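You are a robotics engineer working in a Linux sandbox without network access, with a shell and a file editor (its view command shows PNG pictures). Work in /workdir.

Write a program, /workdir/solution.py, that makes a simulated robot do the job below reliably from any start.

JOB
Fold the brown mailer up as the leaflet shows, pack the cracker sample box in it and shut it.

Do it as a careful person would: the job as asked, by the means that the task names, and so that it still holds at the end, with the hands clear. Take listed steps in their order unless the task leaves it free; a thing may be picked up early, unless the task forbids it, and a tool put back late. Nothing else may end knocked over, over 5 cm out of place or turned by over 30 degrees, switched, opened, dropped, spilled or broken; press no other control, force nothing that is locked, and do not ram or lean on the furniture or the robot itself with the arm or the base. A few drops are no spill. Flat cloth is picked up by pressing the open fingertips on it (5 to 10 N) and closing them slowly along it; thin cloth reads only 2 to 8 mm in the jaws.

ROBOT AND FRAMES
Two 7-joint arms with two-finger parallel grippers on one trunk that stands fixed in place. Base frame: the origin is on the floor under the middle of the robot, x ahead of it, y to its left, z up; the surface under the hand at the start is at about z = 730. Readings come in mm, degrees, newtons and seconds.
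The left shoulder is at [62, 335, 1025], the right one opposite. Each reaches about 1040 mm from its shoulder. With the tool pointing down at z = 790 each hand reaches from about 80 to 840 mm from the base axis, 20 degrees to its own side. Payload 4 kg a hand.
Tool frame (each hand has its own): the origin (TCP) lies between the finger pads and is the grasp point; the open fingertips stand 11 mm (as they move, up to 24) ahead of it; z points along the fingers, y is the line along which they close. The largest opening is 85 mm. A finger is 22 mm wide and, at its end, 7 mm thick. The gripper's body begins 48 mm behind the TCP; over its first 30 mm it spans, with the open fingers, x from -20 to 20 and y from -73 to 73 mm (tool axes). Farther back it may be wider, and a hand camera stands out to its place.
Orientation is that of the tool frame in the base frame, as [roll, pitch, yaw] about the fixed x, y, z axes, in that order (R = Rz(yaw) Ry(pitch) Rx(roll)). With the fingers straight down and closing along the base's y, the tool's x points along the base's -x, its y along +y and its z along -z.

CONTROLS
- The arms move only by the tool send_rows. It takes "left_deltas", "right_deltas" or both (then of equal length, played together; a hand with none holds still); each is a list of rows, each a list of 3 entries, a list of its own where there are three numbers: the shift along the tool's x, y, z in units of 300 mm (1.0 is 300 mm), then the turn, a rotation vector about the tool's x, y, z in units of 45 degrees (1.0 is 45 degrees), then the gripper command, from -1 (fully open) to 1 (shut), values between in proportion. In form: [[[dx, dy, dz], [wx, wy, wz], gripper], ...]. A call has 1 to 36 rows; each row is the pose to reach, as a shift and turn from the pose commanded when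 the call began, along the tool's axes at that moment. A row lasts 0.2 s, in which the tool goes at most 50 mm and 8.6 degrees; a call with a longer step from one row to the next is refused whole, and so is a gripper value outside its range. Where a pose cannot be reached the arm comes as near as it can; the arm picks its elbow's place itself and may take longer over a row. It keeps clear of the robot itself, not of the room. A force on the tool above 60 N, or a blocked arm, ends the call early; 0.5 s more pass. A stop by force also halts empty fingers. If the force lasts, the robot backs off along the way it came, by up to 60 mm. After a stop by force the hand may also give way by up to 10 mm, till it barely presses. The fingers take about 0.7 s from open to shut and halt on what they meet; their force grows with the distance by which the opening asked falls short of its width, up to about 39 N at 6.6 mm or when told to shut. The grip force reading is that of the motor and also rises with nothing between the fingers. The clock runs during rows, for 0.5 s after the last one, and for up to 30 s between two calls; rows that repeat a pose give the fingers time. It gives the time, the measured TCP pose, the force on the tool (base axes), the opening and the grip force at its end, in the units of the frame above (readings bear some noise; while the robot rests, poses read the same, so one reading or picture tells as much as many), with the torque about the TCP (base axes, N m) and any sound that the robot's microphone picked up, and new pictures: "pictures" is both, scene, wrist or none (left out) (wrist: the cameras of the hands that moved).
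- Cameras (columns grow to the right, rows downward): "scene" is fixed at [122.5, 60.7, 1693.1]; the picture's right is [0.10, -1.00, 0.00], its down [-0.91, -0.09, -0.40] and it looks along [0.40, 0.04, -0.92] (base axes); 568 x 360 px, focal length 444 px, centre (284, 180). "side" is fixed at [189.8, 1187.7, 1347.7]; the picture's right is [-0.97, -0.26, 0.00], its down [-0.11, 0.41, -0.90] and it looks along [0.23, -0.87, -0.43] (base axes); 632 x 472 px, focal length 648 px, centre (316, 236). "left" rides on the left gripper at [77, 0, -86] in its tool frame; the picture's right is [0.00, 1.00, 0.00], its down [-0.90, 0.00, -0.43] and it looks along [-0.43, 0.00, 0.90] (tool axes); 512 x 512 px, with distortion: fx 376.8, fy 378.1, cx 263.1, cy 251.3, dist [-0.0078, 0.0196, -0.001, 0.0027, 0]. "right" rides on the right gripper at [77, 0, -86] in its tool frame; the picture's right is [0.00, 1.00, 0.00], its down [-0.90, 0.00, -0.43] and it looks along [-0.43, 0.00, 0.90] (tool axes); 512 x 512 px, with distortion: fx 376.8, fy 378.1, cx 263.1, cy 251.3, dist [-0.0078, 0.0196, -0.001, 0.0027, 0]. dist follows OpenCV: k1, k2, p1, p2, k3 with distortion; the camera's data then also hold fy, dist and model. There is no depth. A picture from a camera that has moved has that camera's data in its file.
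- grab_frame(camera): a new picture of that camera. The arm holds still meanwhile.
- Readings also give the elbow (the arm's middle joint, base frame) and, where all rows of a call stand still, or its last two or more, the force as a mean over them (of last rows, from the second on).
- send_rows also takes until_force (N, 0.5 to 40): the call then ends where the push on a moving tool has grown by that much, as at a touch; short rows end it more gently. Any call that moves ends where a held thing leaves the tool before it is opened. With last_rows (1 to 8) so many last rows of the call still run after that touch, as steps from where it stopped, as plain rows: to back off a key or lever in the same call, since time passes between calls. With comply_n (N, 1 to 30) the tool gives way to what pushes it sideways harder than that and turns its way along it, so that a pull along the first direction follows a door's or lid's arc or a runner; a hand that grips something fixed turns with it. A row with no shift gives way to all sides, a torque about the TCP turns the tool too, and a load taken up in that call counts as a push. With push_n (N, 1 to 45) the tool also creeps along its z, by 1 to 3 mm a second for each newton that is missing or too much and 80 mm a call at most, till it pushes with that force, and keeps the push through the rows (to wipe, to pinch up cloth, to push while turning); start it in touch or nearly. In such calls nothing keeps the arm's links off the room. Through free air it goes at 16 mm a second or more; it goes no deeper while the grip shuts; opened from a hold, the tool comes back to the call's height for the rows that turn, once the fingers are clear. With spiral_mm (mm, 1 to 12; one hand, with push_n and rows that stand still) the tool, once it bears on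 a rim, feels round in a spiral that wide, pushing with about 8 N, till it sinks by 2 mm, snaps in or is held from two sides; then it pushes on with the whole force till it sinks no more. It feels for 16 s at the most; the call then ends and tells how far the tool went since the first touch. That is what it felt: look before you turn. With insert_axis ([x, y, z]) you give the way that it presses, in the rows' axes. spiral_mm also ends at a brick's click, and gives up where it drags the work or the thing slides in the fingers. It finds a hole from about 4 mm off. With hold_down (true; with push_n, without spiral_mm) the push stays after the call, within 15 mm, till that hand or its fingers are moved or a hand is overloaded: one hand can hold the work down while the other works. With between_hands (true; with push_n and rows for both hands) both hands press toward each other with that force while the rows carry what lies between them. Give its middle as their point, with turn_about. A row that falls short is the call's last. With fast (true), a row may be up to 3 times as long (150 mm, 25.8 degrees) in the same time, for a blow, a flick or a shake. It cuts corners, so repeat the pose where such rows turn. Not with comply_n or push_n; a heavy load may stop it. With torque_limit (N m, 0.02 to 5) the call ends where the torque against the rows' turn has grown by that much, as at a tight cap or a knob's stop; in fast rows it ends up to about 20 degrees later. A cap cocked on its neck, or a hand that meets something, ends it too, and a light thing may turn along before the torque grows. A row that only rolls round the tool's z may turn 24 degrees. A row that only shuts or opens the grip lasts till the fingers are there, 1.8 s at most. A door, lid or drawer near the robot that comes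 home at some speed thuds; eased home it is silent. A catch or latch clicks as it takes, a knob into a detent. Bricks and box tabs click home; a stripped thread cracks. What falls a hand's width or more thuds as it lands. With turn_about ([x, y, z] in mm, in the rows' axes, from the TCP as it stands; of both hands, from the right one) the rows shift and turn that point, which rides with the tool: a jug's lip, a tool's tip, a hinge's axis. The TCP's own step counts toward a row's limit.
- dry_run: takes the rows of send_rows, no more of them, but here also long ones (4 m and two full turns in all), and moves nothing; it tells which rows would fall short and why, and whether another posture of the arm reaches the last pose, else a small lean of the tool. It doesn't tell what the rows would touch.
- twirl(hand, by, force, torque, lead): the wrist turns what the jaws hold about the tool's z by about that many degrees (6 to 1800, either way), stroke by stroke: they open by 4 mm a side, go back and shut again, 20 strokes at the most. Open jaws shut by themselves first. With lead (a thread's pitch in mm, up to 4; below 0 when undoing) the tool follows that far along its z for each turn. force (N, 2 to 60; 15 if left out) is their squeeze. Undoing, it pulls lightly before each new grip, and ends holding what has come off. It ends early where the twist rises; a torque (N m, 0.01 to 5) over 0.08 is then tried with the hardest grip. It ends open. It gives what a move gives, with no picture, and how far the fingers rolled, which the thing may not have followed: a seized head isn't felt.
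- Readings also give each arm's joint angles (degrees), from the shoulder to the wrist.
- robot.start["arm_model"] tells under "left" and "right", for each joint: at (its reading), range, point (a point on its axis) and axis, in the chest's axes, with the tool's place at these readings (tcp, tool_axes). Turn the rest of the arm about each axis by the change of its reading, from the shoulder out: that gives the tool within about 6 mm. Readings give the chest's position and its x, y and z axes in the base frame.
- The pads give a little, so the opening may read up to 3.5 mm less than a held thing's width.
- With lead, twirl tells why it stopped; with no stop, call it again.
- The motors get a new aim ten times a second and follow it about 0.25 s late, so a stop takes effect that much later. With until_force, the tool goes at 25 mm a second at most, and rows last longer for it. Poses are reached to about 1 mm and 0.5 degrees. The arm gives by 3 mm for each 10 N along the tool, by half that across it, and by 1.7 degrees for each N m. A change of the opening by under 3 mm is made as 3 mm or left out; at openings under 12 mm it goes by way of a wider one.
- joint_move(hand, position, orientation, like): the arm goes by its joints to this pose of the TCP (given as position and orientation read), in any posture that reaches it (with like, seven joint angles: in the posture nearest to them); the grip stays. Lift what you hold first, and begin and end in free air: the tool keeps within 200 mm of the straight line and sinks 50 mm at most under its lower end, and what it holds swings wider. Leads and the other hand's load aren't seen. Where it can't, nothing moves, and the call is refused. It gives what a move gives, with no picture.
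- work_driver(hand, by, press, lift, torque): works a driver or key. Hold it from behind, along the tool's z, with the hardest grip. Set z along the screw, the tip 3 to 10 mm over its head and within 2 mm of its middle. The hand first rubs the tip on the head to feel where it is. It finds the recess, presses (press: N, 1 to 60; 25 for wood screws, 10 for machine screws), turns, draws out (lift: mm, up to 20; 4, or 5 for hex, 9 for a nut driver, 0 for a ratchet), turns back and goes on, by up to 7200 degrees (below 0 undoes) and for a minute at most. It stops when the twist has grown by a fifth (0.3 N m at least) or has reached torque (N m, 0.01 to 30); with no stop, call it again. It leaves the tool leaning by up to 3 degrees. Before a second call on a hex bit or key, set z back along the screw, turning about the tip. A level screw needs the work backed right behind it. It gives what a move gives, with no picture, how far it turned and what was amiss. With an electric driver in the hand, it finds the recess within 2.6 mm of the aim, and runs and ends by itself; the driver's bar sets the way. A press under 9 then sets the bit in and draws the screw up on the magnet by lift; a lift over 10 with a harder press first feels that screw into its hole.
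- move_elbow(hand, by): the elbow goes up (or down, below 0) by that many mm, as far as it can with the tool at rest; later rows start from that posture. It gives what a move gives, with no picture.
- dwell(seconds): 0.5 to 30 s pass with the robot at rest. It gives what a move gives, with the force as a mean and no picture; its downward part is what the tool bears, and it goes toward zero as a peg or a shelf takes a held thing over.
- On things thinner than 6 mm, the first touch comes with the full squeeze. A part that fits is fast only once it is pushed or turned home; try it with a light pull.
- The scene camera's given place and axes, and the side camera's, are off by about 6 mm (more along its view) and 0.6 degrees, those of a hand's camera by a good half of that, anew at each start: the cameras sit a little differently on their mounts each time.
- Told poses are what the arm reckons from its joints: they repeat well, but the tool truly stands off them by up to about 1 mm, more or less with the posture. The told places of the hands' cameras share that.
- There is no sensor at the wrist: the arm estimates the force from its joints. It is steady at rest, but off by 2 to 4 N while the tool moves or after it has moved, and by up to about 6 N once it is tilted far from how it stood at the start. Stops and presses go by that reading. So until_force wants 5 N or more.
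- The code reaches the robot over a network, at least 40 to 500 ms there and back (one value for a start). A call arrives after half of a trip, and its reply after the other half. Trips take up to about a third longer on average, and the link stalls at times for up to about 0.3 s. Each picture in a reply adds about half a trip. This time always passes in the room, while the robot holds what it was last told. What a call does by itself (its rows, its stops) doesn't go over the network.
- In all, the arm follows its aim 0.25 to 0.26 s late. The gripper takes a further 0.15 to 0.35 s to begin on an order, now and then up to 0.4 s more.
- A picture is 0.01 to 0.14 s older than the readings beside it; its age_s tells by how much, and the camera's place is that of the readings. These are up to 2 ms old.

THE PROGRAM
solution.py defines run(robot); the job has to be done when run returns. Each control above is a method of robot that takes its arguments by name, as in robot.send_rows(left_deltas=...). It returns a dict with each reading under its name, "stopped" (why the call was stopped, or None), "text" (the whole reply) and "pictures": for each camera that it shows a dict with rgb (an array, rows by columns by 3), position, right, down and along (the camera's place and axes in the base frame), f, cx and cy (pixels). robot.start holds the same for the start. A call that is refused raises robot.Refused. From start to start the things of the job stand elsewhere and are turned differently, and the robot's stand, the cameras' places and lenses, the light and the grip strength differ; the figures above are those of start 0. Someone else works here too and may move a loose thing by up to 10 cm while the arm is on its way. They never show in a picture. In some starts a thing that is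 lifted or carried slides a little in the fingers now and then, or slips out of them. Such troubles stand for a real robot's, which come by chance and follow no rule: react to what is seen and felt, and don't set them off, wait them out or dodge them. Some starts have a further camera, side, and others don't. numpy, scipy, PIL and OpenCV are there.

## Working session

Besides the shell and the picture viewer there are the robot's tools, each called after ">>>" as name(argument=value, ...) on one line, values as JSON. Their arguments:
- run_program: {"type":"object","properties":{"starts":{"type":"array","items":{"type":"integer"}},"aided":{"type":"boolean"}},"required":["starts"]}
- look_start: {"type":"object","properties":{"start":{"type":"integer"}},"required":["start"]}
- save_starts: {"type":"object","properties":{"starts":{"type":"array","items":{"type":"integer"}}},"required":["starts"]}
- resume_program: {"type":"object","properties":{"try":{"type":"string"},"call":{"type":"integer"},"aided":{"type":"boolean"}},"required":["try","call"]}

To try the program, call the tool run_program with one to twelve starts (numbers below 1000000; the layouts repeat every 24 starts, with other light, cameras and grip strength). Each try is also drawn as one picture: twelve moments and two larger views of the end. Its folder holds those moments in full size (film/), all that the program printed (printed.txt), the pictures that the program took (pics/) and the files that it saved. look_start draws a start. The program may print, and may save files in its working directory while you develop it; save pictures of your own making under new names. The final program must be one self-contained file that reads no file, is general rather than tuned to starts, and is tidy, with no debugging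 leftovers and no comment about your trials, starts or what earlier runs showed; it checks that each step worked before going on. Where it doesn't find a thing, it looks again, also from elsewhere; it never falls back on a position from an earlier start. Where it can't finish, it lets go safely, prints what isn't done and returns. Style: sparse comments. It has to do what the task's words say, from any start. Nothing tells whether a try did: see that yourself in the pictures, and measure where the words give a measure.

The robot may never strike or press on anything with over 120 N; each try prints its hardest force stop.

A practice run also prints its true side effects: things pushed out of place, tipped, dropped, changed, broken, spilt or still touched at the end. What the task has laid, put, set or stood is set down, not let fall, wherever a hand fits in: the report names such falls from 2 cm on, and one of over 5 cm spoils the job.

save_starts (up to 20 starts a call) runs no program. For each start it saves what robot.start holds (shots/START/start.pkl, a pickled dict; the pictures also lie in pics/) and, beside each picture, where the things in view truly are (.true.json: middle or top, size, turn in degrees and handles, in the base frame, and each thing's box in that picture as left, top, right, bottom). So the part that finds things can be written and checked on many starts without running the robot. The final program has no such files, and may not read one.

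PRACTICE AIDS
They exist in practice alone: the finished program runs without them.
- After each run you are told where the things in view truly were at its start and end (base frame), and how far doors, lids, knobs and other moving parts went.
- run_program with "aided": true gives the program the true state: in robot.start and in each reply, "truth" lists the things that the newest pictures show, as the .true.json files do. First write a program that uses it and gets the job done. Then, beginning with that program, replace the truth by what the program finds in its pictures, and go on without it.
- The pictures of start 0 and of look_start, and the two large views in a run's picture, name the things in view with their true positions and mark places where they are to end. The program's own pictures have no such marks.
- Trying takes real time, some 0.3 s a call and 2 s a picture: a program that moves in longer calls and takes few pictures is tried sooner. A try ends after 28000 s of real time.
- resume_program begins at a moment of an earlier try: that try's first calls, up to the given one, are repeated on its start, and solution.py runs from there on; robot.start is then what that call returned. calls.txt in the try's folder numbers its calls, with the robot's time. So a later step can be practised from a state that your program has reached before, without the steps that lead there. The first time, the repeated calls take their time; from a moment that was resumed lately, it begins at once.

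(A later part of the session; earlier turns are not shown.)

```bash
cd /workdir && cat dev/job.py
```

```text
Step = namedtuple('Step', 'name fold rest least clicks', defaults=[0])


def all_steps():
    """The leaflet's steps, each with the angles at which its creases come to rest and the least that will do."""
    ears, walls, wings = [], [], []
    for s, side in SIDES.items():
        both = f'{side} front ear', f'{side} back ear'
        ears.append(Step(f'turn the {side} ears in', partial(fold_ears, s=s), dict.fromkeys(both, 83), dict.fromkeys(both, 62)))
        walls.append(Step(f'roll the {side} wall over and lock it', partial(fold_side, s=s),
                          {f'{side} outer': 90, f'{side} top': 86, f'{side} inner': 94} | dict.fromkeys(('front', 'back', *both), 89),
                          {f'{side} outer': 80, f'{side} inner': -20}, clicks=1))
        wings.append(Step(f'bend the {side} wing in', partial(fold_wing, s=s), {f'{side} wing': 96}, {f'{side} wing': 89}))
    return [Step('fold the front wall up', fold_front, {'front': 84, 'left front ear': -20, 'right front ear': -20}, {'front': 68}),
            Step('lift the lid off the table', lift_lid, {'lid': 20}, {'lid': 12}),
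            Step('fold the back wall up', fold_back, {'back': 82, 'lid': -30, 'left back ear': -20, 'right back ear': -20}, {'back': 68}),
            *ears, *walls, Step('pack the cracker box', lay_in, {}, {}), *wings,
            Step('bend the tuck flap in', fold_tuck, {'tuck': 56}, {'tuck': 42}),
            Step('shut the lid', shut_lid, dict.fromkeys(BROAD, 90), {'lid': 84, 'tuck': 80})]


class Job:
    def __init__(self, robot):
        self.rig = Rig(robot)
        self.hands = self.rig.left, self.rig.right
        self.mounts = {name: np.zeros(6) for name in ('scene', 'left', 'right')}
        self.steps, self.mailer, self.room, self.doubts = all_steps(), None, None, []

    def look(self):
        self.rig.play({hand: [hand.aim] for hand in self.hands}, pictures='both')
        return [View(name, self.rig.reply['pictures'][name], mount) for name, mount in self.mounts.items()]

    def flight(self, hand, poses):
        """A clear way to the first of these poses, after which the arm also reaches the others."""
        for unwound in False, True:
            if unwound:
                hand.unwind()
            for height in self.mailer.rim()[:, 2].max() - TABLE + 75, 335:
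                for path in hand.flights(poses[0], height):
                    if self.room.passes(path) and hand.reaches(hand.line([*path, *poses])):
                        return hand.line(path)
            if hand.aim.p[2] < TABLE + 280:
                return None

    def fly(self, goals):
        """Takes the hands to poses in free air."""
        self.rig.play({hand: self.flight(hand, [goal]) or hand.line(hand.flights(goal, 335)[0]) for hand, goal in goals.items()})
        for hand in goals:
            if hand.wound:
                hand.unwind()

    def survey(self):
        """Finds the blank, calibrates the cameras on its outline, and finds what stands around it."""
        wide = [View(name, picture, np.zeros(6)) for name, picture in self.rig.reply['pictures'].items()]
        self.room = Room(self.hands, np.zeros((0, 4)), find_leaflet(wide)[0], None)
        self.mailer, share = track(wide, [Mailer({'x': 550, 'y': 0, 'yaw': 0})], (), self.room.on_table)
        steady = []
        for swing, roll, y in [(-20, 70, 0), (10, 35, 200), (0, 0, -150)] * 3:
            target = self.mailer.frame.point([0, 50, 0]) if share > 0.3 else np.array([520, y, TABLE])
            poses = {hand: viewpoint(hand, target, swing, roll) for hand in self.hands}
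            self.fly({hand: pose if self.room.hovering(hand, pose) < 0.7 else self.room.lookout(hand, target) for hand, pose in poses.items()})
            views, before = self.look(), self.mailer.frame.spot
            self.mailer, share = track(views, [self.mailer], (), self.room.on_table)
            print('survey',self.mailer.frame.spot,share)  #DEV
            steady = steady * bool(travel(before, self.mailer.frame.spot) < 12) + views if share > 0.3 else []
            wide += views
            if len(steady) >= 9:
                break
        else:
            raise Failed('the flat mailer was not found')
        self.mailer, share = fit(steady, self.mailer, mounts=list(self.mounts.values()))
        leaflet, score = find_leaflet(wide)
        edges = find_table(wide, self.mailer.frame.o)
        self.room = Room(self.hands, edges[edges[:, :3] @ leaflet.o < edges[:, 3] - 200], leaflet, None)
        report(self,'survey',self.mailer,share,leaflet=score)  #DEV
        if not self.locate_crackers(wide, self.mailer.frame.o, 550):
            self.seek_crackers()

    def locate_crackers(self, views, centre, half):
        grid = ground(centre, half, 5)
        frame, score = find_crackers(views, grid, self.room.on_table(grid))
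        report_crackers(self,frame,score)  #DEV
        if score > 0.17:
            self.room.crackers = frame
        return score > 0.17

    def seek_crackers(self, *likely):
        """Looks for the cracker box from near by, at the likely places first and then all over the table."""
        for place in [*likely, *(np.array([x, y, TABLE]) for y in (-300, -100, 100, 300) for x in (400, 650))]:
            hand, other = sorted(self.hands, key=lambda hand: -hand.side * place[1])
            self.fly({hand: self.room.lookout(hand, place), other: self.room.refuge(other, [place])})
            if self.locate_crackers(self.look(), place, 400):
                return
        raise Failed('the cracker box was not found')

    def measure(self, *guesses):
        """Looks at the mailer, which should stand as in one of the guesses, and gives the views."""
        creases = [name for name in PANELS if name in self.steps[0].least or name in BROAD and self.mailer[name]]
        self.mailer = max(guesses, key=lambda mailer: mailer.rim()[:, 2].max())
        for aside in 0, 0, 120, -120:
            target = guesses[0].frame.point([0, 30, 30]) + [0, aside, 0]
            self.fly({hand: self.room.lookout(hand, target) for hand in self.hands})
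            views = self.look()
            found, share = track(views, guesses, creases, self.room.on_table)
            report(self,'measure',found,share,guess=guesses[0].values,before=guesses[-1].values)  #DEV
            if share > 0.55:
                self.mailer = found
                if aside or travel(found.frame.spot, guesses[0].frame.spot) < 60:
                    if self.room.crackers:
                        self.locate_crackers(views, self.room.crackers.o, 200)
                    return views
                guesses = [found]
        raise Failed('the mailer can no longer be made out')

    def undisturbed(self, picker, tolerance):
        """Whether the mailer, and the cracker box if a hand is about to pick it up, still lie where they were seen."""
        views, crackers, spot = self.look(), self.room.crackers, self.mailer.frame.spot
        if picker:
            seen = self.locate_crackers([view for view in views if view.name == picker.name], crackers.o, 100)
            if not seen or not alike(crackers, self.room.crackers):
                return False
        found, share = track(views, [self.mailer], (), self.room.on_table, sure=0.7)
        report(self,'check',found,share,guess=self.mailer.values)  #DEV
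        # A hand hides much of the mailer here, so a doubt that a clear look has not confirmed is dropped.
        if share > 0.3 and travel(found.frame.spot, spot) < tolerance or share < 0.6 and any(travel(doubt, spot) < 5 for doubt in self.doubts):
            return True
        self.doubts.append(spot)
        return False

    def off_centre(self, hand):
        """How far the carried box's label is from the middle of the fingers."""
        views, (p, R, _, _) = [view for view in self.look() if view.name == hand.name], hand.pose
        grid = ground(p, 70, 5)
        frame, score = find_crackers(views, grid, np.abs((grid - p) @ R[:, 1]) < 6, p[2] - TABLE - GRASP_HEIGHT)
        report(self,'held',self.mailer,score,guess=self.mailer.values); report_crackers(self,frame,score); print('  in hand',(frame.o-p)@R)  #DEV
        return R[:, 0] * np.clip((frame.o - p)[:2] @ R[:2, 0], -50, 50) * (score > 0.2)

    def latch(self, hand, poses, wait):
        """Presses harder and harder until both tabs have clicked; fingers that the card wedges apart squeeze more."""
        wedged = False
        for pose in poses:
            wedged = pose.force is not None and (wedged or hand.aim.gap < 9 and hand.pose.gap > 10.1 and hand.read('gripper_force') < 10)
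            aim = hand.pressing(pose._replace(gap=pose.gap - 4 * wedged))
            if not self.rig.play({hand: hand.line([aim], 2) + [aim] * wait}):
                return False
            show(self,hand)  #DEV
            if self.rig.clicks >= 2:
                break
        return self.rig.clicks > 0

    def act(self, hand, move):
        """Plays one move and tells whether the hand met with what it expected."""
        wait = round(move.wait / 0.2)
        if move.expect == 'click':
            return self.latch(hand, move.poses, wait)
        poses = [hand.pressing(pose) for pose in move.poses]
        guard = {'air': {'until_force': 10}, 'ground': {'until_force': 7}}.get(move.expect, {})
        through = self.rig.play({hand: hand.line(poses, move.step) + poses[-1:] * wait}, move.expect in ('crackers', 'ground'), **guard)
        show(self,hand)  #DEV
        if move.expect == 'ground':
            return hand.pose.p[2] < poses[-1].p[2] + 12
        return through and {'card': 1 < hand.pose.gap < 9, 'crackers': hand.loaded}.get(move.expect, True)

    def perform(self, moves, hands):
        """Plays moves given in the base frame: None if things were no longer where they were seen, else whether all went as planned."""
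        runs = {hand: [pose for move in moves if move.role == role for pose in move.poses] for role, hand in enumerate(hands)}
        for hand in self.hands:
            if not runs.get(hand):
                self.fly({hand: self.room.refuge(hand, [hands[0].aim.p, *(pose.p for pose in runs[hands[0]])])})
        flights = {hand: self.flight(hand, poses) for hand, poses in runs.items() if poses}
        if not all(flights.values()):
            raise OutOfReach
        slid, picker = np.zeros(3), hands[0] if moves[TAKING_HOLD].expect == 'crackers' else None
        for k, move in enumerate(moves):
            hand = hands[move.role]
            went = hand not in flights or self.rig.play({hand: flights.pop(hand)})
            if went and k == 0 and not self.undisturbed(picker, 5):
                print('DISTURBED')  #DEV
                return None
            if move.expect == 'ground':
                slid = -self.off_centre(hand)
                went = hand.go(hand.aim._replace(p=hand.aim.p + slid), carrying=True)
            went = went and self.act(hand, move._replace(poses=[pose._replace(p=pose.p + slid * (move.role == WORK)) for pose in move.poses]))
            if went and k == TAKING_HOLD and not self.undisturbed(None, 14):
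                went = None
            if not went:
                print('ABORT at',k,move.expect,went)  #DEV
                if went is not None and move.poses[-1].force is not None:
                    hand.most_give -= 2
                self.let_go([hand for hand in hands if runs[hand] and hand not in flights])
                return went
            if move.expect == 'touch':
                slid = np.clip(hand.pose.p - move.poses[-1].p, -9, 9) * [1, 1, 0]
        return True

    def let_go(self, hands):
        """Sets down what the hands carry, eases their grip and draws them back."""
        for hand in hands:
            if hand.loaded:
                hand.go(raised(hand.aim, TABLE + GRASP_HEIGHT - hand.aim.p[2]), step=10, carrying=True, until_force=7)
            p, R, gap, _ = hand.pose
            eased = Pose(p + 2 * UP, R, min(gap + 20, 85))
            hand.go(eased, eased, eased)
            hand.go(eased._replace(p=p - 80 * R[:, 2]), step=20)

    def shift(self, route):
        for hand, handle, spots in route:
            run = glide([self.mailer.frame.spot, *spots])
            moved = self.perform(slide(handle, run), (hand,))
            self.measure(self.mailer.moved(run[-1]) if moved else self.mailer)
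            if travel(self.mailer.frame.spot, run[-1]) > 30:
                return

    def fold(self, step, plan):
        went = self.perform([move._replace(poses=[self.mailer.frame.carry(pose) for pose in move.poses]) for move in plan.moves], plan.hands)
        folded = self.mailer.changed(step.rest)
        views = self.measure(*{True: (folded, self.mailer), False: (self.mailer, folded), None: (self.mailer,)}[went])
        if step.fold is shut_lid:
            # A shut mailer hides its flaps, so it is known by its outline as a whole.
            shut, share = fit(views, self.mailer.changed(step.rest))
            if share > fit(views, self.mailer)[1] - 0.03:
                self.mailer = shut
        return went

    def carry(self, goal, hand):
        """Takes the cracker box to goal, on the table or in the mailer."""
        aimed_at = self.room.crackers
        went = self.perform(self.room.carrying(self.mailer, goal, hand), (hand,))
        if went is None and not alike(aimed_at, self.room.crackers):
            return None
        if not self.locate_crackers(self.measure(self.mailer), goal.o, 500):
            self.seek_crackers(goal.o, self.room.crackers.o)
        return went

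    def plan(self, effort, shunned, bother):
        mailer, variants = self.mailer, []
        for step in self.steps[:6]:
            variants.append(list(step.fold(mailer, effort)))
            mailer = mailer.changed(step.rest)
        return lambda room: room.plan(self.mailer, variants[0], variants[1:], self.steps[0].fold is lay_in, shunned, bother)

    def cleared_the_way(self, planner, strain_now):
        """Moves the cracker box if the fold then goes much better."""
        if strain_now < 0.6 or self.room.crackers is None or planner(self.room.with_crackers(None)).strain > strain_now - 0.3:
            return False
        cost, place, hand = min(((cost + planner(self.room.with_crackers(place)).strain, place, hand)
                                 for cost, place, hand in self.room.asides(self.mailer)), key=lambda option: option[0], default=[np.inf] * 3)
        print('ASIDE',cost,cost<9 and place.spot)  #DEV
        if cost < strain_now:
            self.carry(place, hand)
        return cost < strain_now

    def done(self, step):
        if step.fold is lay_in:
            return np.all(np.abs(self.mailer.frame.local(self.room.crackers.point(CRACKERS_MIDDLE)))[:2] < [26, 24])
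        return all(self.mailer[name] >= angle for name, angle in step.least.items()) and self.rig.clicks >= step.clicks

    def make(self, step):
        shunned, tries, shifts, self.rig.clicks = [], 0, 0, 0
        for hand in self.hands:
            hand.most_give = MOST_GIVE
        for _ in range(16):
            if self.done(step):
                return
            if tries == 4:
                break
            planner = self.plan(min(1 + 0.15 * tries, 1.3), shunned, 0.15 + 0.2 * shifts)
            plan = planner(self.room)
            print(f'PLAN {step.name} try {tries} strain {plan.strain:.2f}',plan.spot,plan.hands[0].name,len(plan.route))  #DEV
            try:
                if step.fold is not lay_in and self.cleared_the_way(planner, plan.strain):
                    continue
                if plan.strain > 3:
                    break
                if plan.route:
                    shifts += 1
                    self.shift(plan.route)
                else:
                    went = self.carry(self.mailer.frame, plan.hands[0]) if step.fold is lay_in else self.fold(step, plan)
                    tries += went is not None
            except OutOfReach:
                print('OUT OF REACH')  #DEV
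                shunned.append(plan.spot)
        raise Failed(f'could not {step.name}')

    def work(self):
        if not resumed(self):  #DEV
            self.survey()
        while self.steps:
            checkpoint(self)  #DEV
            self.make(self.steps[0])
            if self.steps.pop(0).fold is lay_in:
                self.room.crackers = None


def run(robot):
    job = Job(robot)
    try:
        job.work()
        print('The cracker box is packed and the mailer is shut.')
    except (Failed, robot.Refused) as reason:
        print(f'Stopped: {reason}. Not done: {", ".join(step.name for step in job.steps)}.')
        with suppress(robot.Refused):
            job.let_go([hand for hand in job.hands if hand.aim.p[2] < TABLE + 230])
    print('CPU',_t.process_time(),__import__('resource').getrusage(0).ru_maxrss>>10,'MB')  #DEV
```

```bash
cd /workdir && cat dev/core.py dev/dbg.py dev/model.py
```

```text
import re
from collections import namedtuple
from contextlib import suppress
from functools import cached_property, partial
from itertools import product

import cv2
import numpy as np
from scipy.optimize import least_squares
from scipy.spatial.transform import Rotation

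TABLE = 730.0
UP = np.array([0.0, 0.0, 1.0])
JOINT_STIFFNESS = np.array([1200.0] * 4 + [400.0] * 3)
UPPER_ARM, FOREARM, WRIST = 421.0, 314.0, 309.0
PLAIN_POSTURE = [0, 25, -10, 90, 0, 70, 0]
TOOL_GIVE, MOST_GIVE = np.array([0.15, 0.15, 0.3]), 33.5

Pose = namedtuple('Pose', 'p R gap force', defaults=[None])


class Failed(Exception):
    pass


class OutOfReach(Exception):
    pass


def sin(deg):
    return np.sin(np.radians(deg))


def cos(deg):
    return np.cos(np.radians(deg))


def wrap(deg):
    return (deg + 180) % 360 - 180


def unit(v):
    return np.asarray(v, float) / np.linalg.norm(v, axis=-1, keepdims=True)


def dot(a, b):
    return np.einsum('...i,...i', a, b)


def heading(deg):
    return np.array([cos(deg), sin(deg), 0.0])


def bearing(v):
    return np.degrees(np.arctan2(v[1], v[0]))


def spin(axis, deg):
    x, y, z = axis
    k = np.array([[0, -z, y], [z, 0, -x], [-y, x, 0]], float)
    return np.eye(3) + sin(deg) * k + (1 - cos(deg)) * k @ k


def tip_length(gap):
    return np.sqrt(57 ** 2 - (gap / 2 - 5.2) ** 2) - 32.4


def attitude(camera, lean=0.0, toward=None):
    """Fingers down, camera on the given bearing, then the hand leant toward a bearing."""
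    x = heading(camera)
    return spin(heading((camera if toward is None else toward) + 90), lean) @ np.column_stack([x, np.cross(x, UP), -UP])


def tip(p, R, gap=0.0, at=(0.0, 0.0), force=None):
    """The pose that puts the point `at` of the fingertips' end face on p."""
    return Pose(np.asarray(p, float) - R @ [at[0], at[1], tip_length(gap)], R, gap, force)


class Frame:
    """A place on the table with a turn about the vertical."""

    def __init__(self, x, y, yaw):
        self.o, self.yaw, self.R = np.array([x, y, TABLE]), wrap(yaw), spin(UP, yaw)
        self.spot = np.array([x, y, self.yaw])

    def point(self, p):
        return np.asarray(p, float) @ self.R.T + self.o

    def local(self, p):
        return (np.asarray(p, float) - self.o) @ self.R

    def carry(self, pose):
        return Pose(self.point(pose.p), self.R @ pose.R, pose.gap, None if pose.force is None else self.R @ pose.force)


class Hand:
    def __init__(self, rig, name):
        self.rig, self.name, self.side = rig, name, 1 if name == 'left' else -1
        start = rig.robot.start
        model = start['arm_model'][name]
        axes, chest = np.array(start['chest axes']), np.array(start['chest position'])
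        self.zero, self.limits = np.array(model['at']), np.array(model['range'])
        self.points = np.array(model['point']) @ axes + chest
        self.axes = np.array([unit(a) for a in model['axis']]) @ axes
        self.tcp, self.tool = np.array(model['tcp']) @ axes + chest, (np.array(model['tool_axes']) @ axes).T
        self.shoulder = self.points[1]
        self.aim, self.most_give = self.pose, MOST_GIVE

    def read(self, key):
        return np.array(self.rig.reply[f'{self.name}_{key}'], float)

    @property
    def pose(self):
        R = Rotation.from_euler('xyz', self.read('orientation'), degrees=True).as_matrix()
        return Pose(self.read('position'), R, float(self.read('grip_width')))

    @property
    def loaded(self):
        return self.aim.gap == GRASP_GAP and GRASP_GAP + 2 < self.pose.gap

    def forward(self, q):
        R, t, points, axes = np.eye(3), np.zeros(3), [], []
        for point, axis, turn in zip(self.points, self.axes, q - self.zero):
            points.append(R @ point + t)
            axes.append(R @ axis)
            R = R @ spin(axis, turn)
            t = points[-1] - R @ point
        p, points, axes = R @ self.tcp + t, np.array(points), np.array(axes)
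        return p, R @ self.tool, points, np.vstack([np.cross(axes, p - points).T, axes.T])

    def solve(self, pose, q=None):
        q = self.read('joint angles') if q is None else np.array(q, float)
        scale = np.array([1 / 300] * 3 + [1] * 3)
        for _ in range(20):
            p, R, _, J = self.forward(q)
            error = scale * np.r_[pose.p - p, Rotation.from_matrix(pose.R @ R.T).as_rotvec()]
            if error @ error < 1e-6:
                break
            J = J * scale[:, None]
            step = np.degrees(J.T @ np.linalg.solve(J @ J.T + 1e-3 * np.eye(6), error))
            q += step * min(1, 20 / np.abs(step).max())
        return q

    def pressing(self, pose):
        """The aim at which the yielding arm stands at pose and exerts its force."""
        force = pose.force
        if force is None:
            return pose
        J = self.forward(self.solve(pose))[3]
        give = J @ (J[:3].T @ force / 1000 / JOINT_STIFFNESS)
        give[:3] += pose.R @ (TOOL_GIVE * (pose.R.T @ force))
        give /= max(1, np.linalg.norm(give[:3]) / self.most_give)
        return Pose(pose.p + give[:3], Rotation.from_rotvec(give[3:]).as_matrix() @ pose.R, pose.gap)

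    def line(self, poses, step=45.0, turn=8.0, start=None):
        last, path = start or self.aim, []
        for pose in poses:
            twist = Rotation.from_matrix(last.R.T @ pose.R).as_rotvec()
            n = int(max(np.linalg.norm(pose.p - last.p) / step, np.degrees(np.linalg.norm(twist)) / turn) - 1e-6) + 1
            for s in np.arange(1, n + 1) / n:
                path.append(Pose(last.p + s * (pose.p - last.p), last.R @ Rotation.from_rotvec(s * twist).as_matrix(), pose.gap))
            last = pose
        return path

    def posture(self, tcp, camera, fingers):
        """Wrist, forearm direction, wrist bend and wrist roll over runs of poses, with the elbow up."""
        wrist = tcp - WRIST * fingers
        reach = np.linalg.norm(wrist - self.shoulder, axis=-1, keepdims=True)
        out = unit(wrist - self.shoulder)
        across = unit(np.cross(UP, out))
        dip = np.clip((FOREARM ** 2 - UPPER_ARM ** 2 + reach ** 2) / (2 * reach * FOREARM), -1, 1)
        forearm = dip * out - np.sqrt(1 - dip ** 2) * np.cross(out, across)
        hinge = np.cross(forearm, fingers)
        twist = np.arctan2(dot(np.cross(across, hinge), forearm), dot(across, hinge))
        roll = np.arctan2(dot(hinge, camera), dot(hinge, np.cross(camera, fingers))) - twist
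        roll += np.sin(twist) * np.linalg.norm(hinge, axis=-1)
        return wrist, forearm, np.degrees(np.arccos(np.clip(dot(forearm, fingers), -1, 1))), np.unwrap(wrap(np.degrees(roll)), period=360)

    def flights(self, goal, height=0.0):
        """Up, across and down to goal, rolling either way; first the way that leaves the wrist less wound."""
        a, b = (pose._replace(p=np.r_[pose.p[:2], max(pose.p[2], TABLE + height)]) for pose in (self.aim, goal))
        axis = np.cross(a.R[:, 2], b.R[:, 2])
        swing = np.degrees(np.arctan2(np.linalg.norm(axis), a.R[:, 2] @ b.R[:, 2]))
        axis = unit(axis) if swing > 1e-3 else UP
        roll = bearing((spin(axis, swing) @ a.R).T @ b.R[:, 0])
        options = []
        for r in (roll, roll - np.copysign(360, roll)):
            n = int(max(np.linalg.norm(b.p - a.p) / 45, np.hypot(r, swing) / 7.9)) + 1
            across = [Pose(a.p + s * (b.p - a.p), spin(axis, s * swing) @ a.R @ spin(UP, s * r), b.gap) for s in np.arange(n + 1) / n]
            R = np.array([pose.R for pose in across])
            rolls = self.posture(np.array([pose.p for pose in across]), R[..., 0], R[..., 2])[3]
            wound = rolls[-1] + 360 * round((-self.side * self.read('joint angles')[[4, 6]].sum() - rolls[0]) / 360)
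            options.append((abs(wound), [a] * bool(a.p[2] > self.aim.p[2]) + across[1:] + [goal] * bool(b.p[2] > goal.p[2])))
        return [path for _, path in sorted(options, key=lambda option: option[0])]

    def reaches(self, path):
        sample = [path[i] for i in np.unique(np.linspace(0, len(path) - 1, 36).round().astype(int))]
        try:
            text = self.rig.robot.dry_run(**{f'{self.name}_deltas': self.rows(sample)})['text']
        except self.rig.robot.Refused:
            return False
        if not text.startswith('every'): print('   dry',re.sub(r', [\d, ]*, |\(1 is at the shoulder\)','..',text)[:150])  #DEV
        return 'fall short' not in text or 'other arm' in text

    @property
    def wound(self):
        q = self.read('joint angles')
        return min(q[1], q[5]) < 0 or np.abs(q[[0, 2, 4]]).max() > 80

    def unwind(self):
        """Takes the arm to its plain posture for the present pose."""
        print('UNWIND',self.name,self.read('joint angles').astype(int))  #DEV
        orientation = Rotation.from_matrix(self.aim.R).as_euler('xyz', degrees=True).tolist()
        try:
            self.rig.reply = self.rig.robot.joint_move(hand=self.name, position=self.aim.p.tolist(), orientation=orientation, like=PLAIN_POSTURE)
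        except self.rig.robot.Refused:
            return
        print('    to',self.read('joint angles').astype(int)); trace(self.rig)  #DEV
        self.aim = self.pose._replace(gap=self.aim.gap)

    def rows(self, path):
        (p, R), rows, last = self.aim[:2], [], np.zeros(3)
        for pose in path:
            turn = Rotation.from_matrix(R.T @ pose.R).as_rotvec(degrees=True)
            last = turn - 360 * unit(turn) if np.linalg.norm(turn - last) > 180 else turn
            rows.append([(R.T @ (pose.p - p) / 300).tolist(), (last / 45).tolist(), float(np.clip(1 - pose.gap / 42.5, -1, 1))])
        return rows

    def go(self, *poses, step=45.0, turn=8.0, **options):
        return self.rig.play({self: self.line(poses, step, turn)}, **options)


class Rig:
    def __init__(self, robot):
        self.robot, self.reply, self.clicks = robot, robot.start, 0
        self.left, self.right = Hand(self, 'left'), Hand(self, 'right')
        restore(self)  #DEV

    def play(self, paths, carrying=False, **options):
        """Plays the hands' paths together; False if the robot was stopped on the way."""
        n, done = max(map(len, paths.values())), 0
        paths = {hand: path + path[-1:] * (n - len(path)) for hand, path in paths.items()}
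        while done < n:
            parts = {hand: hand.line(path[done:done + 1], 49, 8.5) for hand, path in paths.items()}
            lead = max(map(len, parts.values()))
            end = min(n, done + max(1, 37 - lead), *(i for hand, path in paths.items() for i in range(done + 1, n)
                                                    if np.trace(hand.aim.R.T @ path[i].R) < 1 + 2 * cos(160)))
            parts = {hand: (part + part[-1:] * (lead - len(part)) + paths[hand][done + 1:end])[:36] for hand, part in parts.items()}
            self.reply = self.robot.send_rows(**{f'{hand.name}_deltas': hand.rows(part) for hand, part in parts.items()}, **options)
            stopped, text = self.reply['stopped'], self.reply['text']
            self.clicks += text.count('click')
            cut = re.search(r'(?:stopped in|as far as the arm can:) row (\d+)', text)
            for hand in self.left, self.right:
                if hand in parts:
                    hand.aim = parts[hand][:cut and int(cut[1])][-1]
                elif stopped:
                    paths[hand] = [hand.aim] * n
                if stopped or f'{hand.name} hand out of reach' in text:
                    hand.aim = hand.pose._replace(gap=hand.aim.gap)
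            trace(self)  #DEV
            # Card that springs off both fingertips is reported like a lost load.
            if stopped and (carrying or 'left the tool' not in stopped):
                return False
            done = done + max(1, int(cut[1]) - lead) if cut else end
            done = min(done, n - 1) if stopped else done
        return True


import pickle,base64,time as _t
np.set_printoptions(suppress=True,precision=1,linewidth=200)
_out=open('log.txt','w') if 'OFFLINE' not in globals() else None; _print=print
def print(*a,**k):
    if _out is None: return _print(*a,**k)
    _print(*a,file=_out,flush=True)
    if str(a[0]).startswith('Stopped'): _print(*a)
LONG={'front':'front wall','back':'back wall','lid':'lid','tuck':'tuck flap'}|{f'{s} {a}':f'{s} {b}' for s in('left','right') for a,b in(('front ear',)*2,('back ear',)*2,('outer','outer wall'),('top','wall top'),('inner','inner wall'),('wing','lid wing'))}
def short(n): return ''.join(w[0] for w in n.split()) if ' ' in n else n[0].upper()
def things(r): return {x['name']:x for x in r.get('truth') or []}
def true_values(t):
    v={k:t['brown mailer '+n]['now'] for k,n in LONG.items() if 'brown mailer '+n in t}
    if 'brown mailer' in t:
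        m=t['brown mailer']; v|=dict(x=m['centre'][0],y=m['centre'][1],yaw=m['yaw'])
        P=[t.get('brown mailer '+n,{}).get('pivot') for n in('left outer wall','right outer wall','front wall','back wall')]
        if all(P):
            P=np.array(P); c=(P.sum(0)+m['centre'])/5; v|=dict(x=c[0],y=c[1],yaw=m['yaw']+np.clip(wrap(bearing(P[1]-P[0])-m['yaw'])*.6+wrap(bearing(P[3]-P[2])-90-m['yaw'])*.25,-.5,.5))
    return v
LOG={};LOOKS=[];LAST={};STOP=globals().get('STOP',0)
def restore(rig):
    global SAVED,STOP
    if rig.reply['time']<1: SAVED=''
    elif STOP<=12-pickle.loads(base64.b64decode(SAVED))['left']: STOP=0
    if SAVED:
        for h,a in zip((rig.left,rig.right),pickle.loads(base64.b64decode(SAVED))['aims']): h.aim=Pose(*a)
def checkpoint(job):
    r=job.room; t=job.rig.reply['time']; print('CHECKPOINT',12-len(job.steps),t,[h.read('joint angles').astype(int) for h in job.hands])
    LOG[12-len(job.steps)]=dict(t=t,aims=[tuple(h.aim) for h in job.hands],mounts=job.mounts,mailer=job.mailer.values,room=(r.edges,r.leaflet.spot,r.crackers and r.crackers.spot),left=len(job.steps))
    pickle.dump(LOG,open('state.pkl','wb'))
    if STOP and 12-len(job.steps)>=STOP: raise Failed('dev stop')
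def resumed(job):
    if not SAVED: return False
    s=pickle.loads(base64.b64decode(SAVED)); job.mounts=s['mounts']; job.mailer=Mailer(s['mailer']); e,l,c=s['room']
    job.room=Room(job.hands,e,Frame(*l),None if c is None else Frame(*c)); job.steps=job.steps[-s['left']:]; return True
def trace(rig):
    for l in rig.reply['text'].split('\n'):
        if not l.startswith(('left_','right_','chest','time','truth','left joints','right joints','hardest press','stops so far')) and '.png' not in l: print('   >>',l[:200])
def show(job,hand):
    p,R,g,_=hand.pose; M=job.mailer.frame; t=things(job.rig.reply); v=true_values(t); ch={k:a for k,a in v.items() if k in LONG and abs(a-LAST.get(k,0))>=2}; LAST.update(ch)
    c=t.get('cracker sample box'); cs=c and (*c['centre'],c['yaw'],c['tilt']); moved=cs and np.abs(np.array(cs)-LAST.get('c',0)).max()>2
    if moved: LAST['c']=np.array(cs)
    print(f"  {job.rig.reply['time']:.0f}s",hand.name[0],*np.round(M.local(p+R[:,2]*tip_length(g))).astype(int),f"d{np.linalg.norm(hand.aim.p-p):.0f} g{g:.1f}/{hand.read('gripper_force'):.0f} F",*np.round(hand.read('contact_force')@M.R).astype(int),'|',' '.join(f"{short(k)}={a:.0f}" for k,a in ch.items()),
          *(('|',*np.round(M.local([v['x'],v['y'],0])[:2]).astype(int),f"{wrap(v['yaw']-M.yaw):.0f}",f"tilt{t['brown mailer']['tilt']}"*(t['brown mailer']['tilt']>0)) if 'x' in v else ()),*(('cr',*map(int,cs)) if moved else ()))
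def report(job,tag,M,share,**more):
    t=things(job.rig.reply); v=true_values(t)
    LOOKS.append(dict(tag=tag,t=job.rig.reply['time'],step=12-len(job.steps),truth=t,last=dict(LAST),found=M.values,mounts={k:m.copy() for k,m in job.mounts.items()},reply={k:x for k,x in job.rig.reply.items() if k not in('pictures','truth')},
        pictures={k:{**p,'rgb':cv2.imencode('.png',p['rgb'])[1]} for k,p in job.rig.reply['pictures'].items()},**more))
    pickle.dump(LOOKS[-1],open(f'look{len(LOOKS):02d}.pkl','wb')); LOOKS[-1]=0
    LAST.update({k:a for k,a in v.items() if k in LONG})
    if v:
        print(tag.upper(),f"{job.rig.reply['time']:.0f}s",M.frame.spot,f'{share:.2f}','err',*np.round([*M.frame.local([v['x'],v['y'],0])[:2],wrap(v['yaw']-M['yaw'])],1),' '.join(f"{short(k)}={v[k]:.0f}"+f'({M[k]:.0f})'*int(abs(v[k]-M[k])>3) for k in LONG if k in v and tag!='check' and (k in job.steps[0].least or abs(v[k]-M[k])>(3 if k in BROAD else 9))))
        if 'leaflet' in more and 'mailer leaflet' in t: l=t['mailer leaflet']; print('  leaflet err',job.room.leaflet.spot-[*l['centre'][:2],l['yaw']],more['leaflet'],'edges',[(round(bearing(e)),round(e[3])) for e in job.room.edges])
    else: print(tag.upper(),f"{job.rig.reply['time']:.0f}s",M.frame.spot,f'{share:.2f}',' '.join(f"{short(k)}={M[k]:.0f}" for k in LONG if abs(M[k])>3))
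def report_crackers(job,frame,score):
    c=things(job.rig.reply).get('cracker sample box'); print('  crackers',frame.spot,f'{score:.2f}','err',c and np.r_[Frame(*c['centre'][:2],c['yaw']).local(frame.o)[:2]-[15,0],wrap(frame.yaw-c['yaw'])],c and c['tilt'])


def card_panels():
    """name: (parent, point on the crease, bearing away from the crease, outline), all on the flat blank."""
    def box(x0, x1, y0, y1):
        return [(x0, y0), (x1, y0), (x1, y1), (x0, y1)]

    tuck = [(82, 234.1), (82, 264), (76, 276), (62, 281.5)]
    panels = {'floor': (None, (0, 0), 0, box(-98.3, 98.3, -61.4, 61.4)),
              'front': ('floor', (0, -61.4), -90, box(-95, 95, -114.5, -61.4)),
              'back': ('floor', (0, 61.4), 90, box(-95, 95, 61.4, 114.1)),
              'lid': ('back', (0, 114.1), 90, box(-87, 87, 114.1, 234.1)),
              'tuck': ('lid', (0, 234.1), 90, tuck + [(-x, y) for x, y in tuck[::-1]])}
    ear = [(95, 63.5), (152.5, 63.5), (152.5, 97), (128, 110), (95, 113)]
    for s, side in SIDES.items():
        half = {'front ear': ('front', 95, [(x, -y) for x, y in ear]),
                'back ear': ('back', 95, ear),
                'wing': ('lid', 87, [(87, 116), (101, 123.5), (113, 135.5), (123, 151.5), (131, 168), (131, 213), (87, 228)]),
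                'outer': ('floor', 98.3, box(98.3, 151.3, -61.4, 61.4)),
                'top': (f'{side} outer', 151.3, box(151.3, 158.2, -58.5, 58.5)),
                'inner': (f'{side} top', 158.2, [(158.2, -58.5), (209.5, -56), (209.5, 56), (158.2, 58.5)]),
                'front tab': (f'{side} inner', 209.5, box(209.5, 211.6, -43, -22)),
                'back tab': (f'{side} inner', 209.5, box(209.5, 211.6, 22, 43))}
        for name, (parent, crease, outline) in half.items():
            panels[f'{side} {name}'] = (parent, (s * crease, 0), 90 - 90 * s, [(s * x, y) for x, y in outline])
    return {name: (parent, np.array([*at, CARD / 2]), heading(away - 90), np.c_[outline, np.full(len(outline), CARD / 2)])
            for name, (parent, at, away, outline) in panels.items()}


def card_edges():
    """Rows of panel number, point and direction along all panel edges."""
    rows = []
    for i, (_, _, _, outline) in enumerate(PANELS.values()):
        for a, b in zip(outline, np.roll(outline, -1, 0)):
            n = int(np.linalg.norm(b - a) / 6)
            rows += [[i, *(a + (b - a) * (k + 0.5) / n), *unit(b - a)] for k in range(n)]
    return np.array(rows)


CARD = 2.6
SIDES = {1: 'right', -1: 'left'}
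PANELS = card_panels()
BROAD = 'front', 'back', 'lid', 'tuck', 'left wing', 'right wing'
EDGES = card_edges()
CORNERS = np.array([[i, x, y, z] for i, panel in enumerate(PANELS.values()) for x, y, _ in panel[3] for z in (0, CARD)])


class Mailer:
    """The jointed card: x, y and yaw of its floor, and the angle of each crease."""

    def __init__(self, values):
        self.values = dict.fromkeys(PANELS, 0.0) | values
        self.frame = Frame(self['x'], self['y'], self['yaw'])
        placed = {None: (self.frame.R, self.frame.o)}
        for name, (parent, at, axis, _) in PANELS.items():
            R, t = placed[parent]
            turned = R @ spin(axis, self[name]) if self[name] else R
            placed[name] = turned, t + (R - turned) @ at
        self.R, self.t = (np.array([placed[name][k] for name in PANELS]) for k in (0, 1))

    def __getitem__(self, name):
        return self.values[name]

    def changed(self, values):
        return Mailer(self.values | values)

    def moved(self, spot):
        return self.changed(dict(zip(('x', 'y', 'yaw'), spot)))

    def holds(self, point):
        return np.all(np.abs(self.frame.local(point))[:2] < [90, 58])

    def place(self, panel, points):
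        return np.einsum('...ij,...j->...i', self.R[panel], points) + self.t[panel]

    def corners(self, name):
        return self.place(list(PANELS).index(name), PANELS[name][3])

    def rim(self, rows=slice(None), face=0.0):
        return self.place(EDGES[rows, 0].astype(int), EDGES[rows, 1:4] + np.multiply.outer(face, CARD / 2 * UP))

    def silhouette(self, view):
        mask = np.zeros(view.warmth.shape, np.uint8)
        corners = self.place(CORNERS[:, 0].astype(int), CORNERS[:, 1:])
        pixels = np.round(view.project(corners) * 16).astype(np.int32)
        for i in range(len(PANELS)):
            cv2.fillConvexPoly(mask, cv2.convexHull(pixels[CORNERS[:, 0] == i]), 1, shift=4)
        return mask
```

```bash
cd /workdir && cat dev/sight.py dev/fit.py
```

```text
class View:
    """A picture as log colour channels; mount corrects the camera's told place and axes."""

    def __init__(self, name, picture, mount):
        self.name, self.mount = name, mount
        self.position = np.array(picture['position'])
        self.axes = np.array([picture[key] for key in ('right', 'down', 'along')])
        self.focal, self.centre = np.array([picture['f'], picture.get('fy', picture['f'])]), np.array([picture['cx'], picture['cy']])
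        self.lens = picture.get('dist', [0.0] * 5)
        rgb = cv2.GaussianBlur(np.float32(picture['rgb']), (0, 0), 0.8)
        self.brown, light = rgb @ np.float32([2, -1, -1]), np.log(rgb + 8)
        self.warmth, self.green, self.bright = (light @ np.float32(mix) for mix in ([2, -1, -1], [-1, 2, -1], [1 / 3] * 3))
        self.card = np.float32(np.interp(self.warmth, [0.25, 0.65, 1.3, 1.5], [-1, 1, 1, -1]))
        self.red = np.clip((-self.green - 0.1) / 0.4, 0, 1)
        self.lit = np.clip((self.bright - 3.9) / 0.4, 0, 1)

    @cached_property
    def ink(self):
        paper = cv2.medianBlur(np.uint8(np.clip(self.warmth * 100 + 100, 0, 255)), 61) / np.float32(100) - 1
        return np.clip(self.warmth - paper, 0, 0.25) * 4 * self.lit

    @cached_property
    def plain(self):
        return np.float32(np.where(self.warmth > 0.5, 0, np.interp(self.green, [0.15, 0.4], [2, -1]) * self.lit - 1))

    def project(self, points):
        q = ((points - self.position) @ self.axes.T - self.mount[:3]) @ cv2.Rodrigues(np.radians(self.mount[3:]))[0]
        x, y = (np.clip(q[..., k] / np.maximum(q[..., 2], 1), -20, 20) for k in (0, 1))
        k1, k2, p1, p2, k3 = self.lens
        r = np.minimum(x * x + y * y, 1.2)
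        radial = 1 + r * (k1 + r * (k2 + r * k3)) + 2 * (p1 * y + p2 * x)
        return np.stack([x * radial + p2 * r, y * radial + p1 * r], -1) * self.focal + self.centre

    def at(self, channel, pixels):
        return cv2.remap(getattr(self, channel), np.float32(pixels), None, cv2.INTER_LINEAR, borderValue=np.nan)


def ground(centre, half, cell):
    offsets = np.arange(-half, half + 1, cell)
    return np.stack(np.meshgrid(centre[0] + offsets, centre[1] + offsets, TABLE, indexing='ij'), -1)[:, :, 0]


def overhead(views, channel, grid):
    layers = np.array([view.at(channel, view.project(grid)) for view in views])
    return np.nansum(layers, 0) / np.maximum(np.isfinite(layers).sum(0), 1).astype(np.float32)


def search(views, channel, points, weights, grid, yaws, allowed=True):
    """For each yaw the frame at which the weighted points best match the channel, with its score; the best first."""
    cell, levels = grid[1, 0, 0] - grid[0, 0, 0], np.round(points[:, 2] / 4) * 4
    pad, n = int(np.hypot(points[:, 0], points[:, 1]).max() / cell) + 1, len(grid)
    maps = {z: np.pad(overhead(views, channel, grid + z * UP), pad) for z in set(levels)}
    found = []
    for yaw in yaws:
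        score = np.where(allowed, np.zeros((n, n), np.float32), -1000)
        for (i, j, _), z, weight in zip(np.round(points @ spin(UP, yaw).T / cell).astype(int) + pad, levels, np.float32(weights)):
            score += weight * maps[z][i:i + n, j:j + n]
        found.append((Frame(*grid.reshape(-1, 3)[score.argmax(), :2], yaw), score.max() / np.abs(weights).sum()))
    return sorted(found, key=lambda option: -option[1])


def viewpoint(hand, target, swing=0.0, roll=0.0):
    """A pose high above the table, on the hand's own side, whose camera looks at target."""
    R = spin(heading(-90), np.interp(target[0], [420, 700], [0, 20])) @ attitude(hand.side * (90 + swing), 12)
    along = R @ unit([-0.43, 0, 0.9])
    R = spin(along, hand.side * roll) @ R
    tips = R @ [-77, 0, 100]
    camera = target + along * (TABLE + 310 - tips[2] - target[2]) / along[2]
    return Pose(camera + R @ [-77, 0, 86], R, 85.0)


def edge_marks(view, mailer, reach):
    """Where the picture shows the card's outline near the model's: edge rows, faces, normals and pixels; and how many were sought."""
    rim = mailer.rim()
    middle = view.project(rim)
    along = view.project(mailer.place(EDGES[:, 0].astype(int), EDGES[:, 1:4] + EDGES[:, 4:])) - middle
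    normals = along[:, ::-1] * [1, -1] / (np.linalg.norm(along, axis=1, keepdims=True) + 1e-9)
    mask = mailer.silhouette(view)
    covered = [cv2.remap(mask, np.float32(middle[:, None] + s * np.c_[[3, 4, 5, 7]] * normals[:, None]), None, cv2.INTER_NEAREST).any(1)
               for s in (1, -1)]
    normals *= np.where(covered[0], -1, 1)[:, None]
    faces = np.sign(((view.project(mailer.rim(face=1.0)) - middle) * normals).sum(1))
    steps = np.arange(-reach - 2, reach + 2.1, 0.5)
    pixels = view.project(mailer.rim(face=faces))[:, None] + steps[:, None] * normals[:, None]
    warmth = view.at('warmth', pixels)
    inner, outer = warmth[:, :-8], warmth[:, 8:]
    brown = view.at('brown', pixels)
    drop = np.nan_to_num((brown[:, 2:-6] - brown[:, 6:-2]) * (inner - outer > 0.3) * (inner > 0.4) * (inner < 1.3))
    best, rows = drop.argmax(1), np.arange(len(rim))
    window = brown[rows[:, None], best[:, None] + np.arange(9)]
    share = np.clip((window - window[:, -1:]) / np.maximum(window[:, :1] - window[:, -1:], 1e-3), 0, 1)
    found = pixels[rows, best] + normals * (share.sum(1, keepdims=True) - 0.5) / 2
    good = (covered[0] != covered[1]) & (drop.max(1) > 3)
    return (rows[good], faces[good], normals[good], found[good]), np.sum((covered[0] != covered[1]) & np.isfinite(warmth).all(1))


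def fit(views, mailer, creases=(), mounts=(), reaches=(8, 4, 3)):
    """Fits the mailer's place, these creases and these camera mounts to the outline; also gives the share of it that agrees."""
    names, first = ['x', 'y', 'yaw', *creases], mailer
    for reach in reaches:
        marks, sought = zip(*(edge_marks(view, mailer, reach) for view in views))

        def errors(values):
            trial = mailer.changed(dict(zip(names, values)))
            for mount, value in zip(mounts, values[len(names):].reshape(-1, 6)):
                mount[:] = value
            priors = [[(trial[name] - first[name]) / 20 for name in names]] + [mount / [2, 2, 2, 0.2, 0.2, 0.2] for mount in mounts]
            return np.concatenate([((view.project(trial.rim(rows, faces)) - found) * normals).sum(1)
                                   for view, (rows, faces, normals, found) in zip(views, marks)] + priors)

        values = np.concatenate([[mailer[name] for name in names], *mounts])
        values = least_squares(errors, values, bounds=(values - 2 * reach, values + 2 * reach), loss='cauchy', f_scale=reach / 4,
                               x_scale='jac', max_nfev=15, ftol=1e-4).x
        agreeing = np.sum(np.abs(errors(values)[:-len(values)]) < 2)
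        mailer = mailer.changed(dict(zip(names, values)))
    return mailer, agreeing / max(sum(sought), 100)


def likeness(views, mailer):
    """The area on which the pictures show card where the model has it, less that on which they don't."""
    return sum(np.vdot(view.card, np.float32(mailer.silhouette(view))) * (np.linalg.norm(view.position - mailer.frame.o) / view.focal[0]) ** 2
               for view in views)


def search_mailer(views, mailer, grid, allowed=True):
    """The place where these views show card at the mailer's panels and none on the table beside them."""
    card = np.vstack([mailer.place(i, 0.4 * outline.mean(0) + 0.6 * outline) for i, (_, _, _, outline) in enumerate(PANELS.values())
                      if np.ptp(outline[:, 0]) > 20] + [mailer.rim(slice(None, None, 12))])
    around = ground(mailer.frame.o, 340, 20).reshape(-1, 3)
    beside = around[np.abs(np.linalg.norm((around[:, None] - mailer.rim())[..., :2], axis=-1).min(1) - 35) < 20]
    beside = beside[np.linalg.norm((beside[:, None] - card)[..., :2], axis=-1).min(1) > 30]
    found = search(views, 'card', mailer.frame.local(np.vstack([card, beside])), np.r_[[1] * len(card), [-0.5] * len(beside)],
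                   grid, range(0, 360, 5), allowed)
    mailer = max((mailer.moved(frame.spot) for frame, _ in found), key=partial(likeness, views))
    for size in 16, 16, 8, 8, 8, 4, 4:
        for step in size * np.diag([1, 1, 0.4]):
            mailer = max((mailer.moved(mailer.frame.spot + k * step) for k in (0, 1, -1)), key=partial(likeness, views))
    return mailer


def scan(views, mailer, guess, creases):
    """Swings each crease in turn to its likeliest angle; one that the outline doesn't show stays as guessed."""
    for name, swings in product(creases, (range(-120, 121, 8), range(-6, 7, 2))):
        trials = [mailer.changed({name: mailer[name] + swing}) for swing in swings if -45 < mailer[name] + swing < 110]
        mailer = max((trial for trial in trials if trial.corners(name)[:, 2].min() > TABLE - 3), default=mailer,
                     key=lambda trial: likeness(views, trial) - 10 * abs(trial[name] - guess[name]))
    return mailer


def track(views, guesses, creases, on_table, sure=0.8):
    """The mailer as these views show it, and the share of its outline that they bear out."""
    def refined(guess):
        mailer, share = fit(views, guess, broad)
        for _ in range(2 if creases else 0):
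            mailer, share = fit(views, scan(views, mailer, guess, creases), broad)
        return mailer, share

    broad = [name for name in creases if name in BROAD]
    best = refined(guesses[0])
    for (half, enough), guess in product(((380, sure), (650, sure - 0.2)), guesses):
        if best[1] < enough:
            grid = ground(guess.frame.o, half, 8)
            other = refined(search_mailer(views, guess, grid, on_table(grid)))
            best = other if other[1] > best[1] + 0.1 else best
    return best


def find(views, channel, points, weights, grid, allowed=True):
    frame, _ = search(views, channel, points, weights, grid, range(0, 360, 5), allowed)[0]
    return search(views, channel, points, weights, ground(frame.o, 1.5 * np.abs(points[:, :2]).max(), 2), frame.yaw + np.arange(-6, 7))[0]


def find_leaflet(views):
    """The leaflet's stand, known by its three rows of brown drawings on pale paper."""
    marks = []
    for x in (-133, 0, 133):
        for z in (43, 118, 191):
            marks += [(x + dx, z + dz, 1) for dx, dz in ((-16, 0), (16, 0), (0, -9), (0, 9))]
            marks += [(x + dx, z + dz, -1) for dx in (-58, 58) for dz in (-28, 28)]
    x, z, weights = np.array(marks, float).T
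    return find(views, 'ink', np.c_[x, 0.53 * z - 96, z], weights, ground((700, 0), 800, 8))


def find_crackers(views, grid, allowed=True, lift=0.0):
    """The middle of the red label round the clear box; the pink crackers beside it show the box's long axis."""
    marks = [(x, y, 28, 1) for x in (-19, -9, 0, 9, 19) for y in (-24, -12, 0, 12, 24)]
    marks += [(x, y, 12, 1) for x in (-17, 0, 17) for y in (-27, 27)]
    marks += [(x, y, 20, 1) for x in (-53, -45, -37) for y in (-10, 0, 10)]
    marks += [(x, y, 28, -1) for x in (-19, -9, 0, 9, 19) for y in (-31, 31)]
    marks += [(x, y, 28, -1) for x in (-26, 26) for y in (-24, -18, 18, 24)]
    marks += [(x, y, 20, -1) for x in (-45, 0, 45) for y in (-52, 52)] + [(x, y, 20, -1) for x in (-83, 47) for y in (-10, 0, 10)]
    marks = np.array(marks, float)
    return find(views, 'red', marks[:, :3] + lift * UP, marks[:, 3], grid, allowed)


def alike(a, b):
    """Whether two sightings of the cracker box agree, end for end or not."""
    return np.linalg.norm(a.o - b.o) < 9 and abs(sin(a.yaw - b.yaw)) < 0.2


def find_table(views, inside):
    """The table's edges around a point on it, as rows of outward normal and offset."""
    cell, n = 8, 85
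    plain, best = overhead(views, 'plain', ground(inside, n * cell, cell)), (0, [])
    near = np.hypot(*np.mgrid[-n + 2:n - 1, -n:n + 1]) < n - 3
    for yaw in np.arange(0, 90, 1.0):
        edges, total = [], 0
        for outward in yaw + np.arange(0, 360, 90):
            turned = cv2.warpAffine(plain, cv2.getRotationMatrix2D((n, n), -outward, 1), plain.shape)
            length = cell * (np.clip(turned[:-4] - turned[4:] - 0.5, 0, 1) * near).sum(1)[n - 2:]
            if length.max() > 200:
                edges.append([*heading(outward), heading(outward) @ inside + cell * length.argmax()])
                total += length.max()
        best = max(best, (total, edges))
    return np.array(best[1]).reshape(-1, 4)
```

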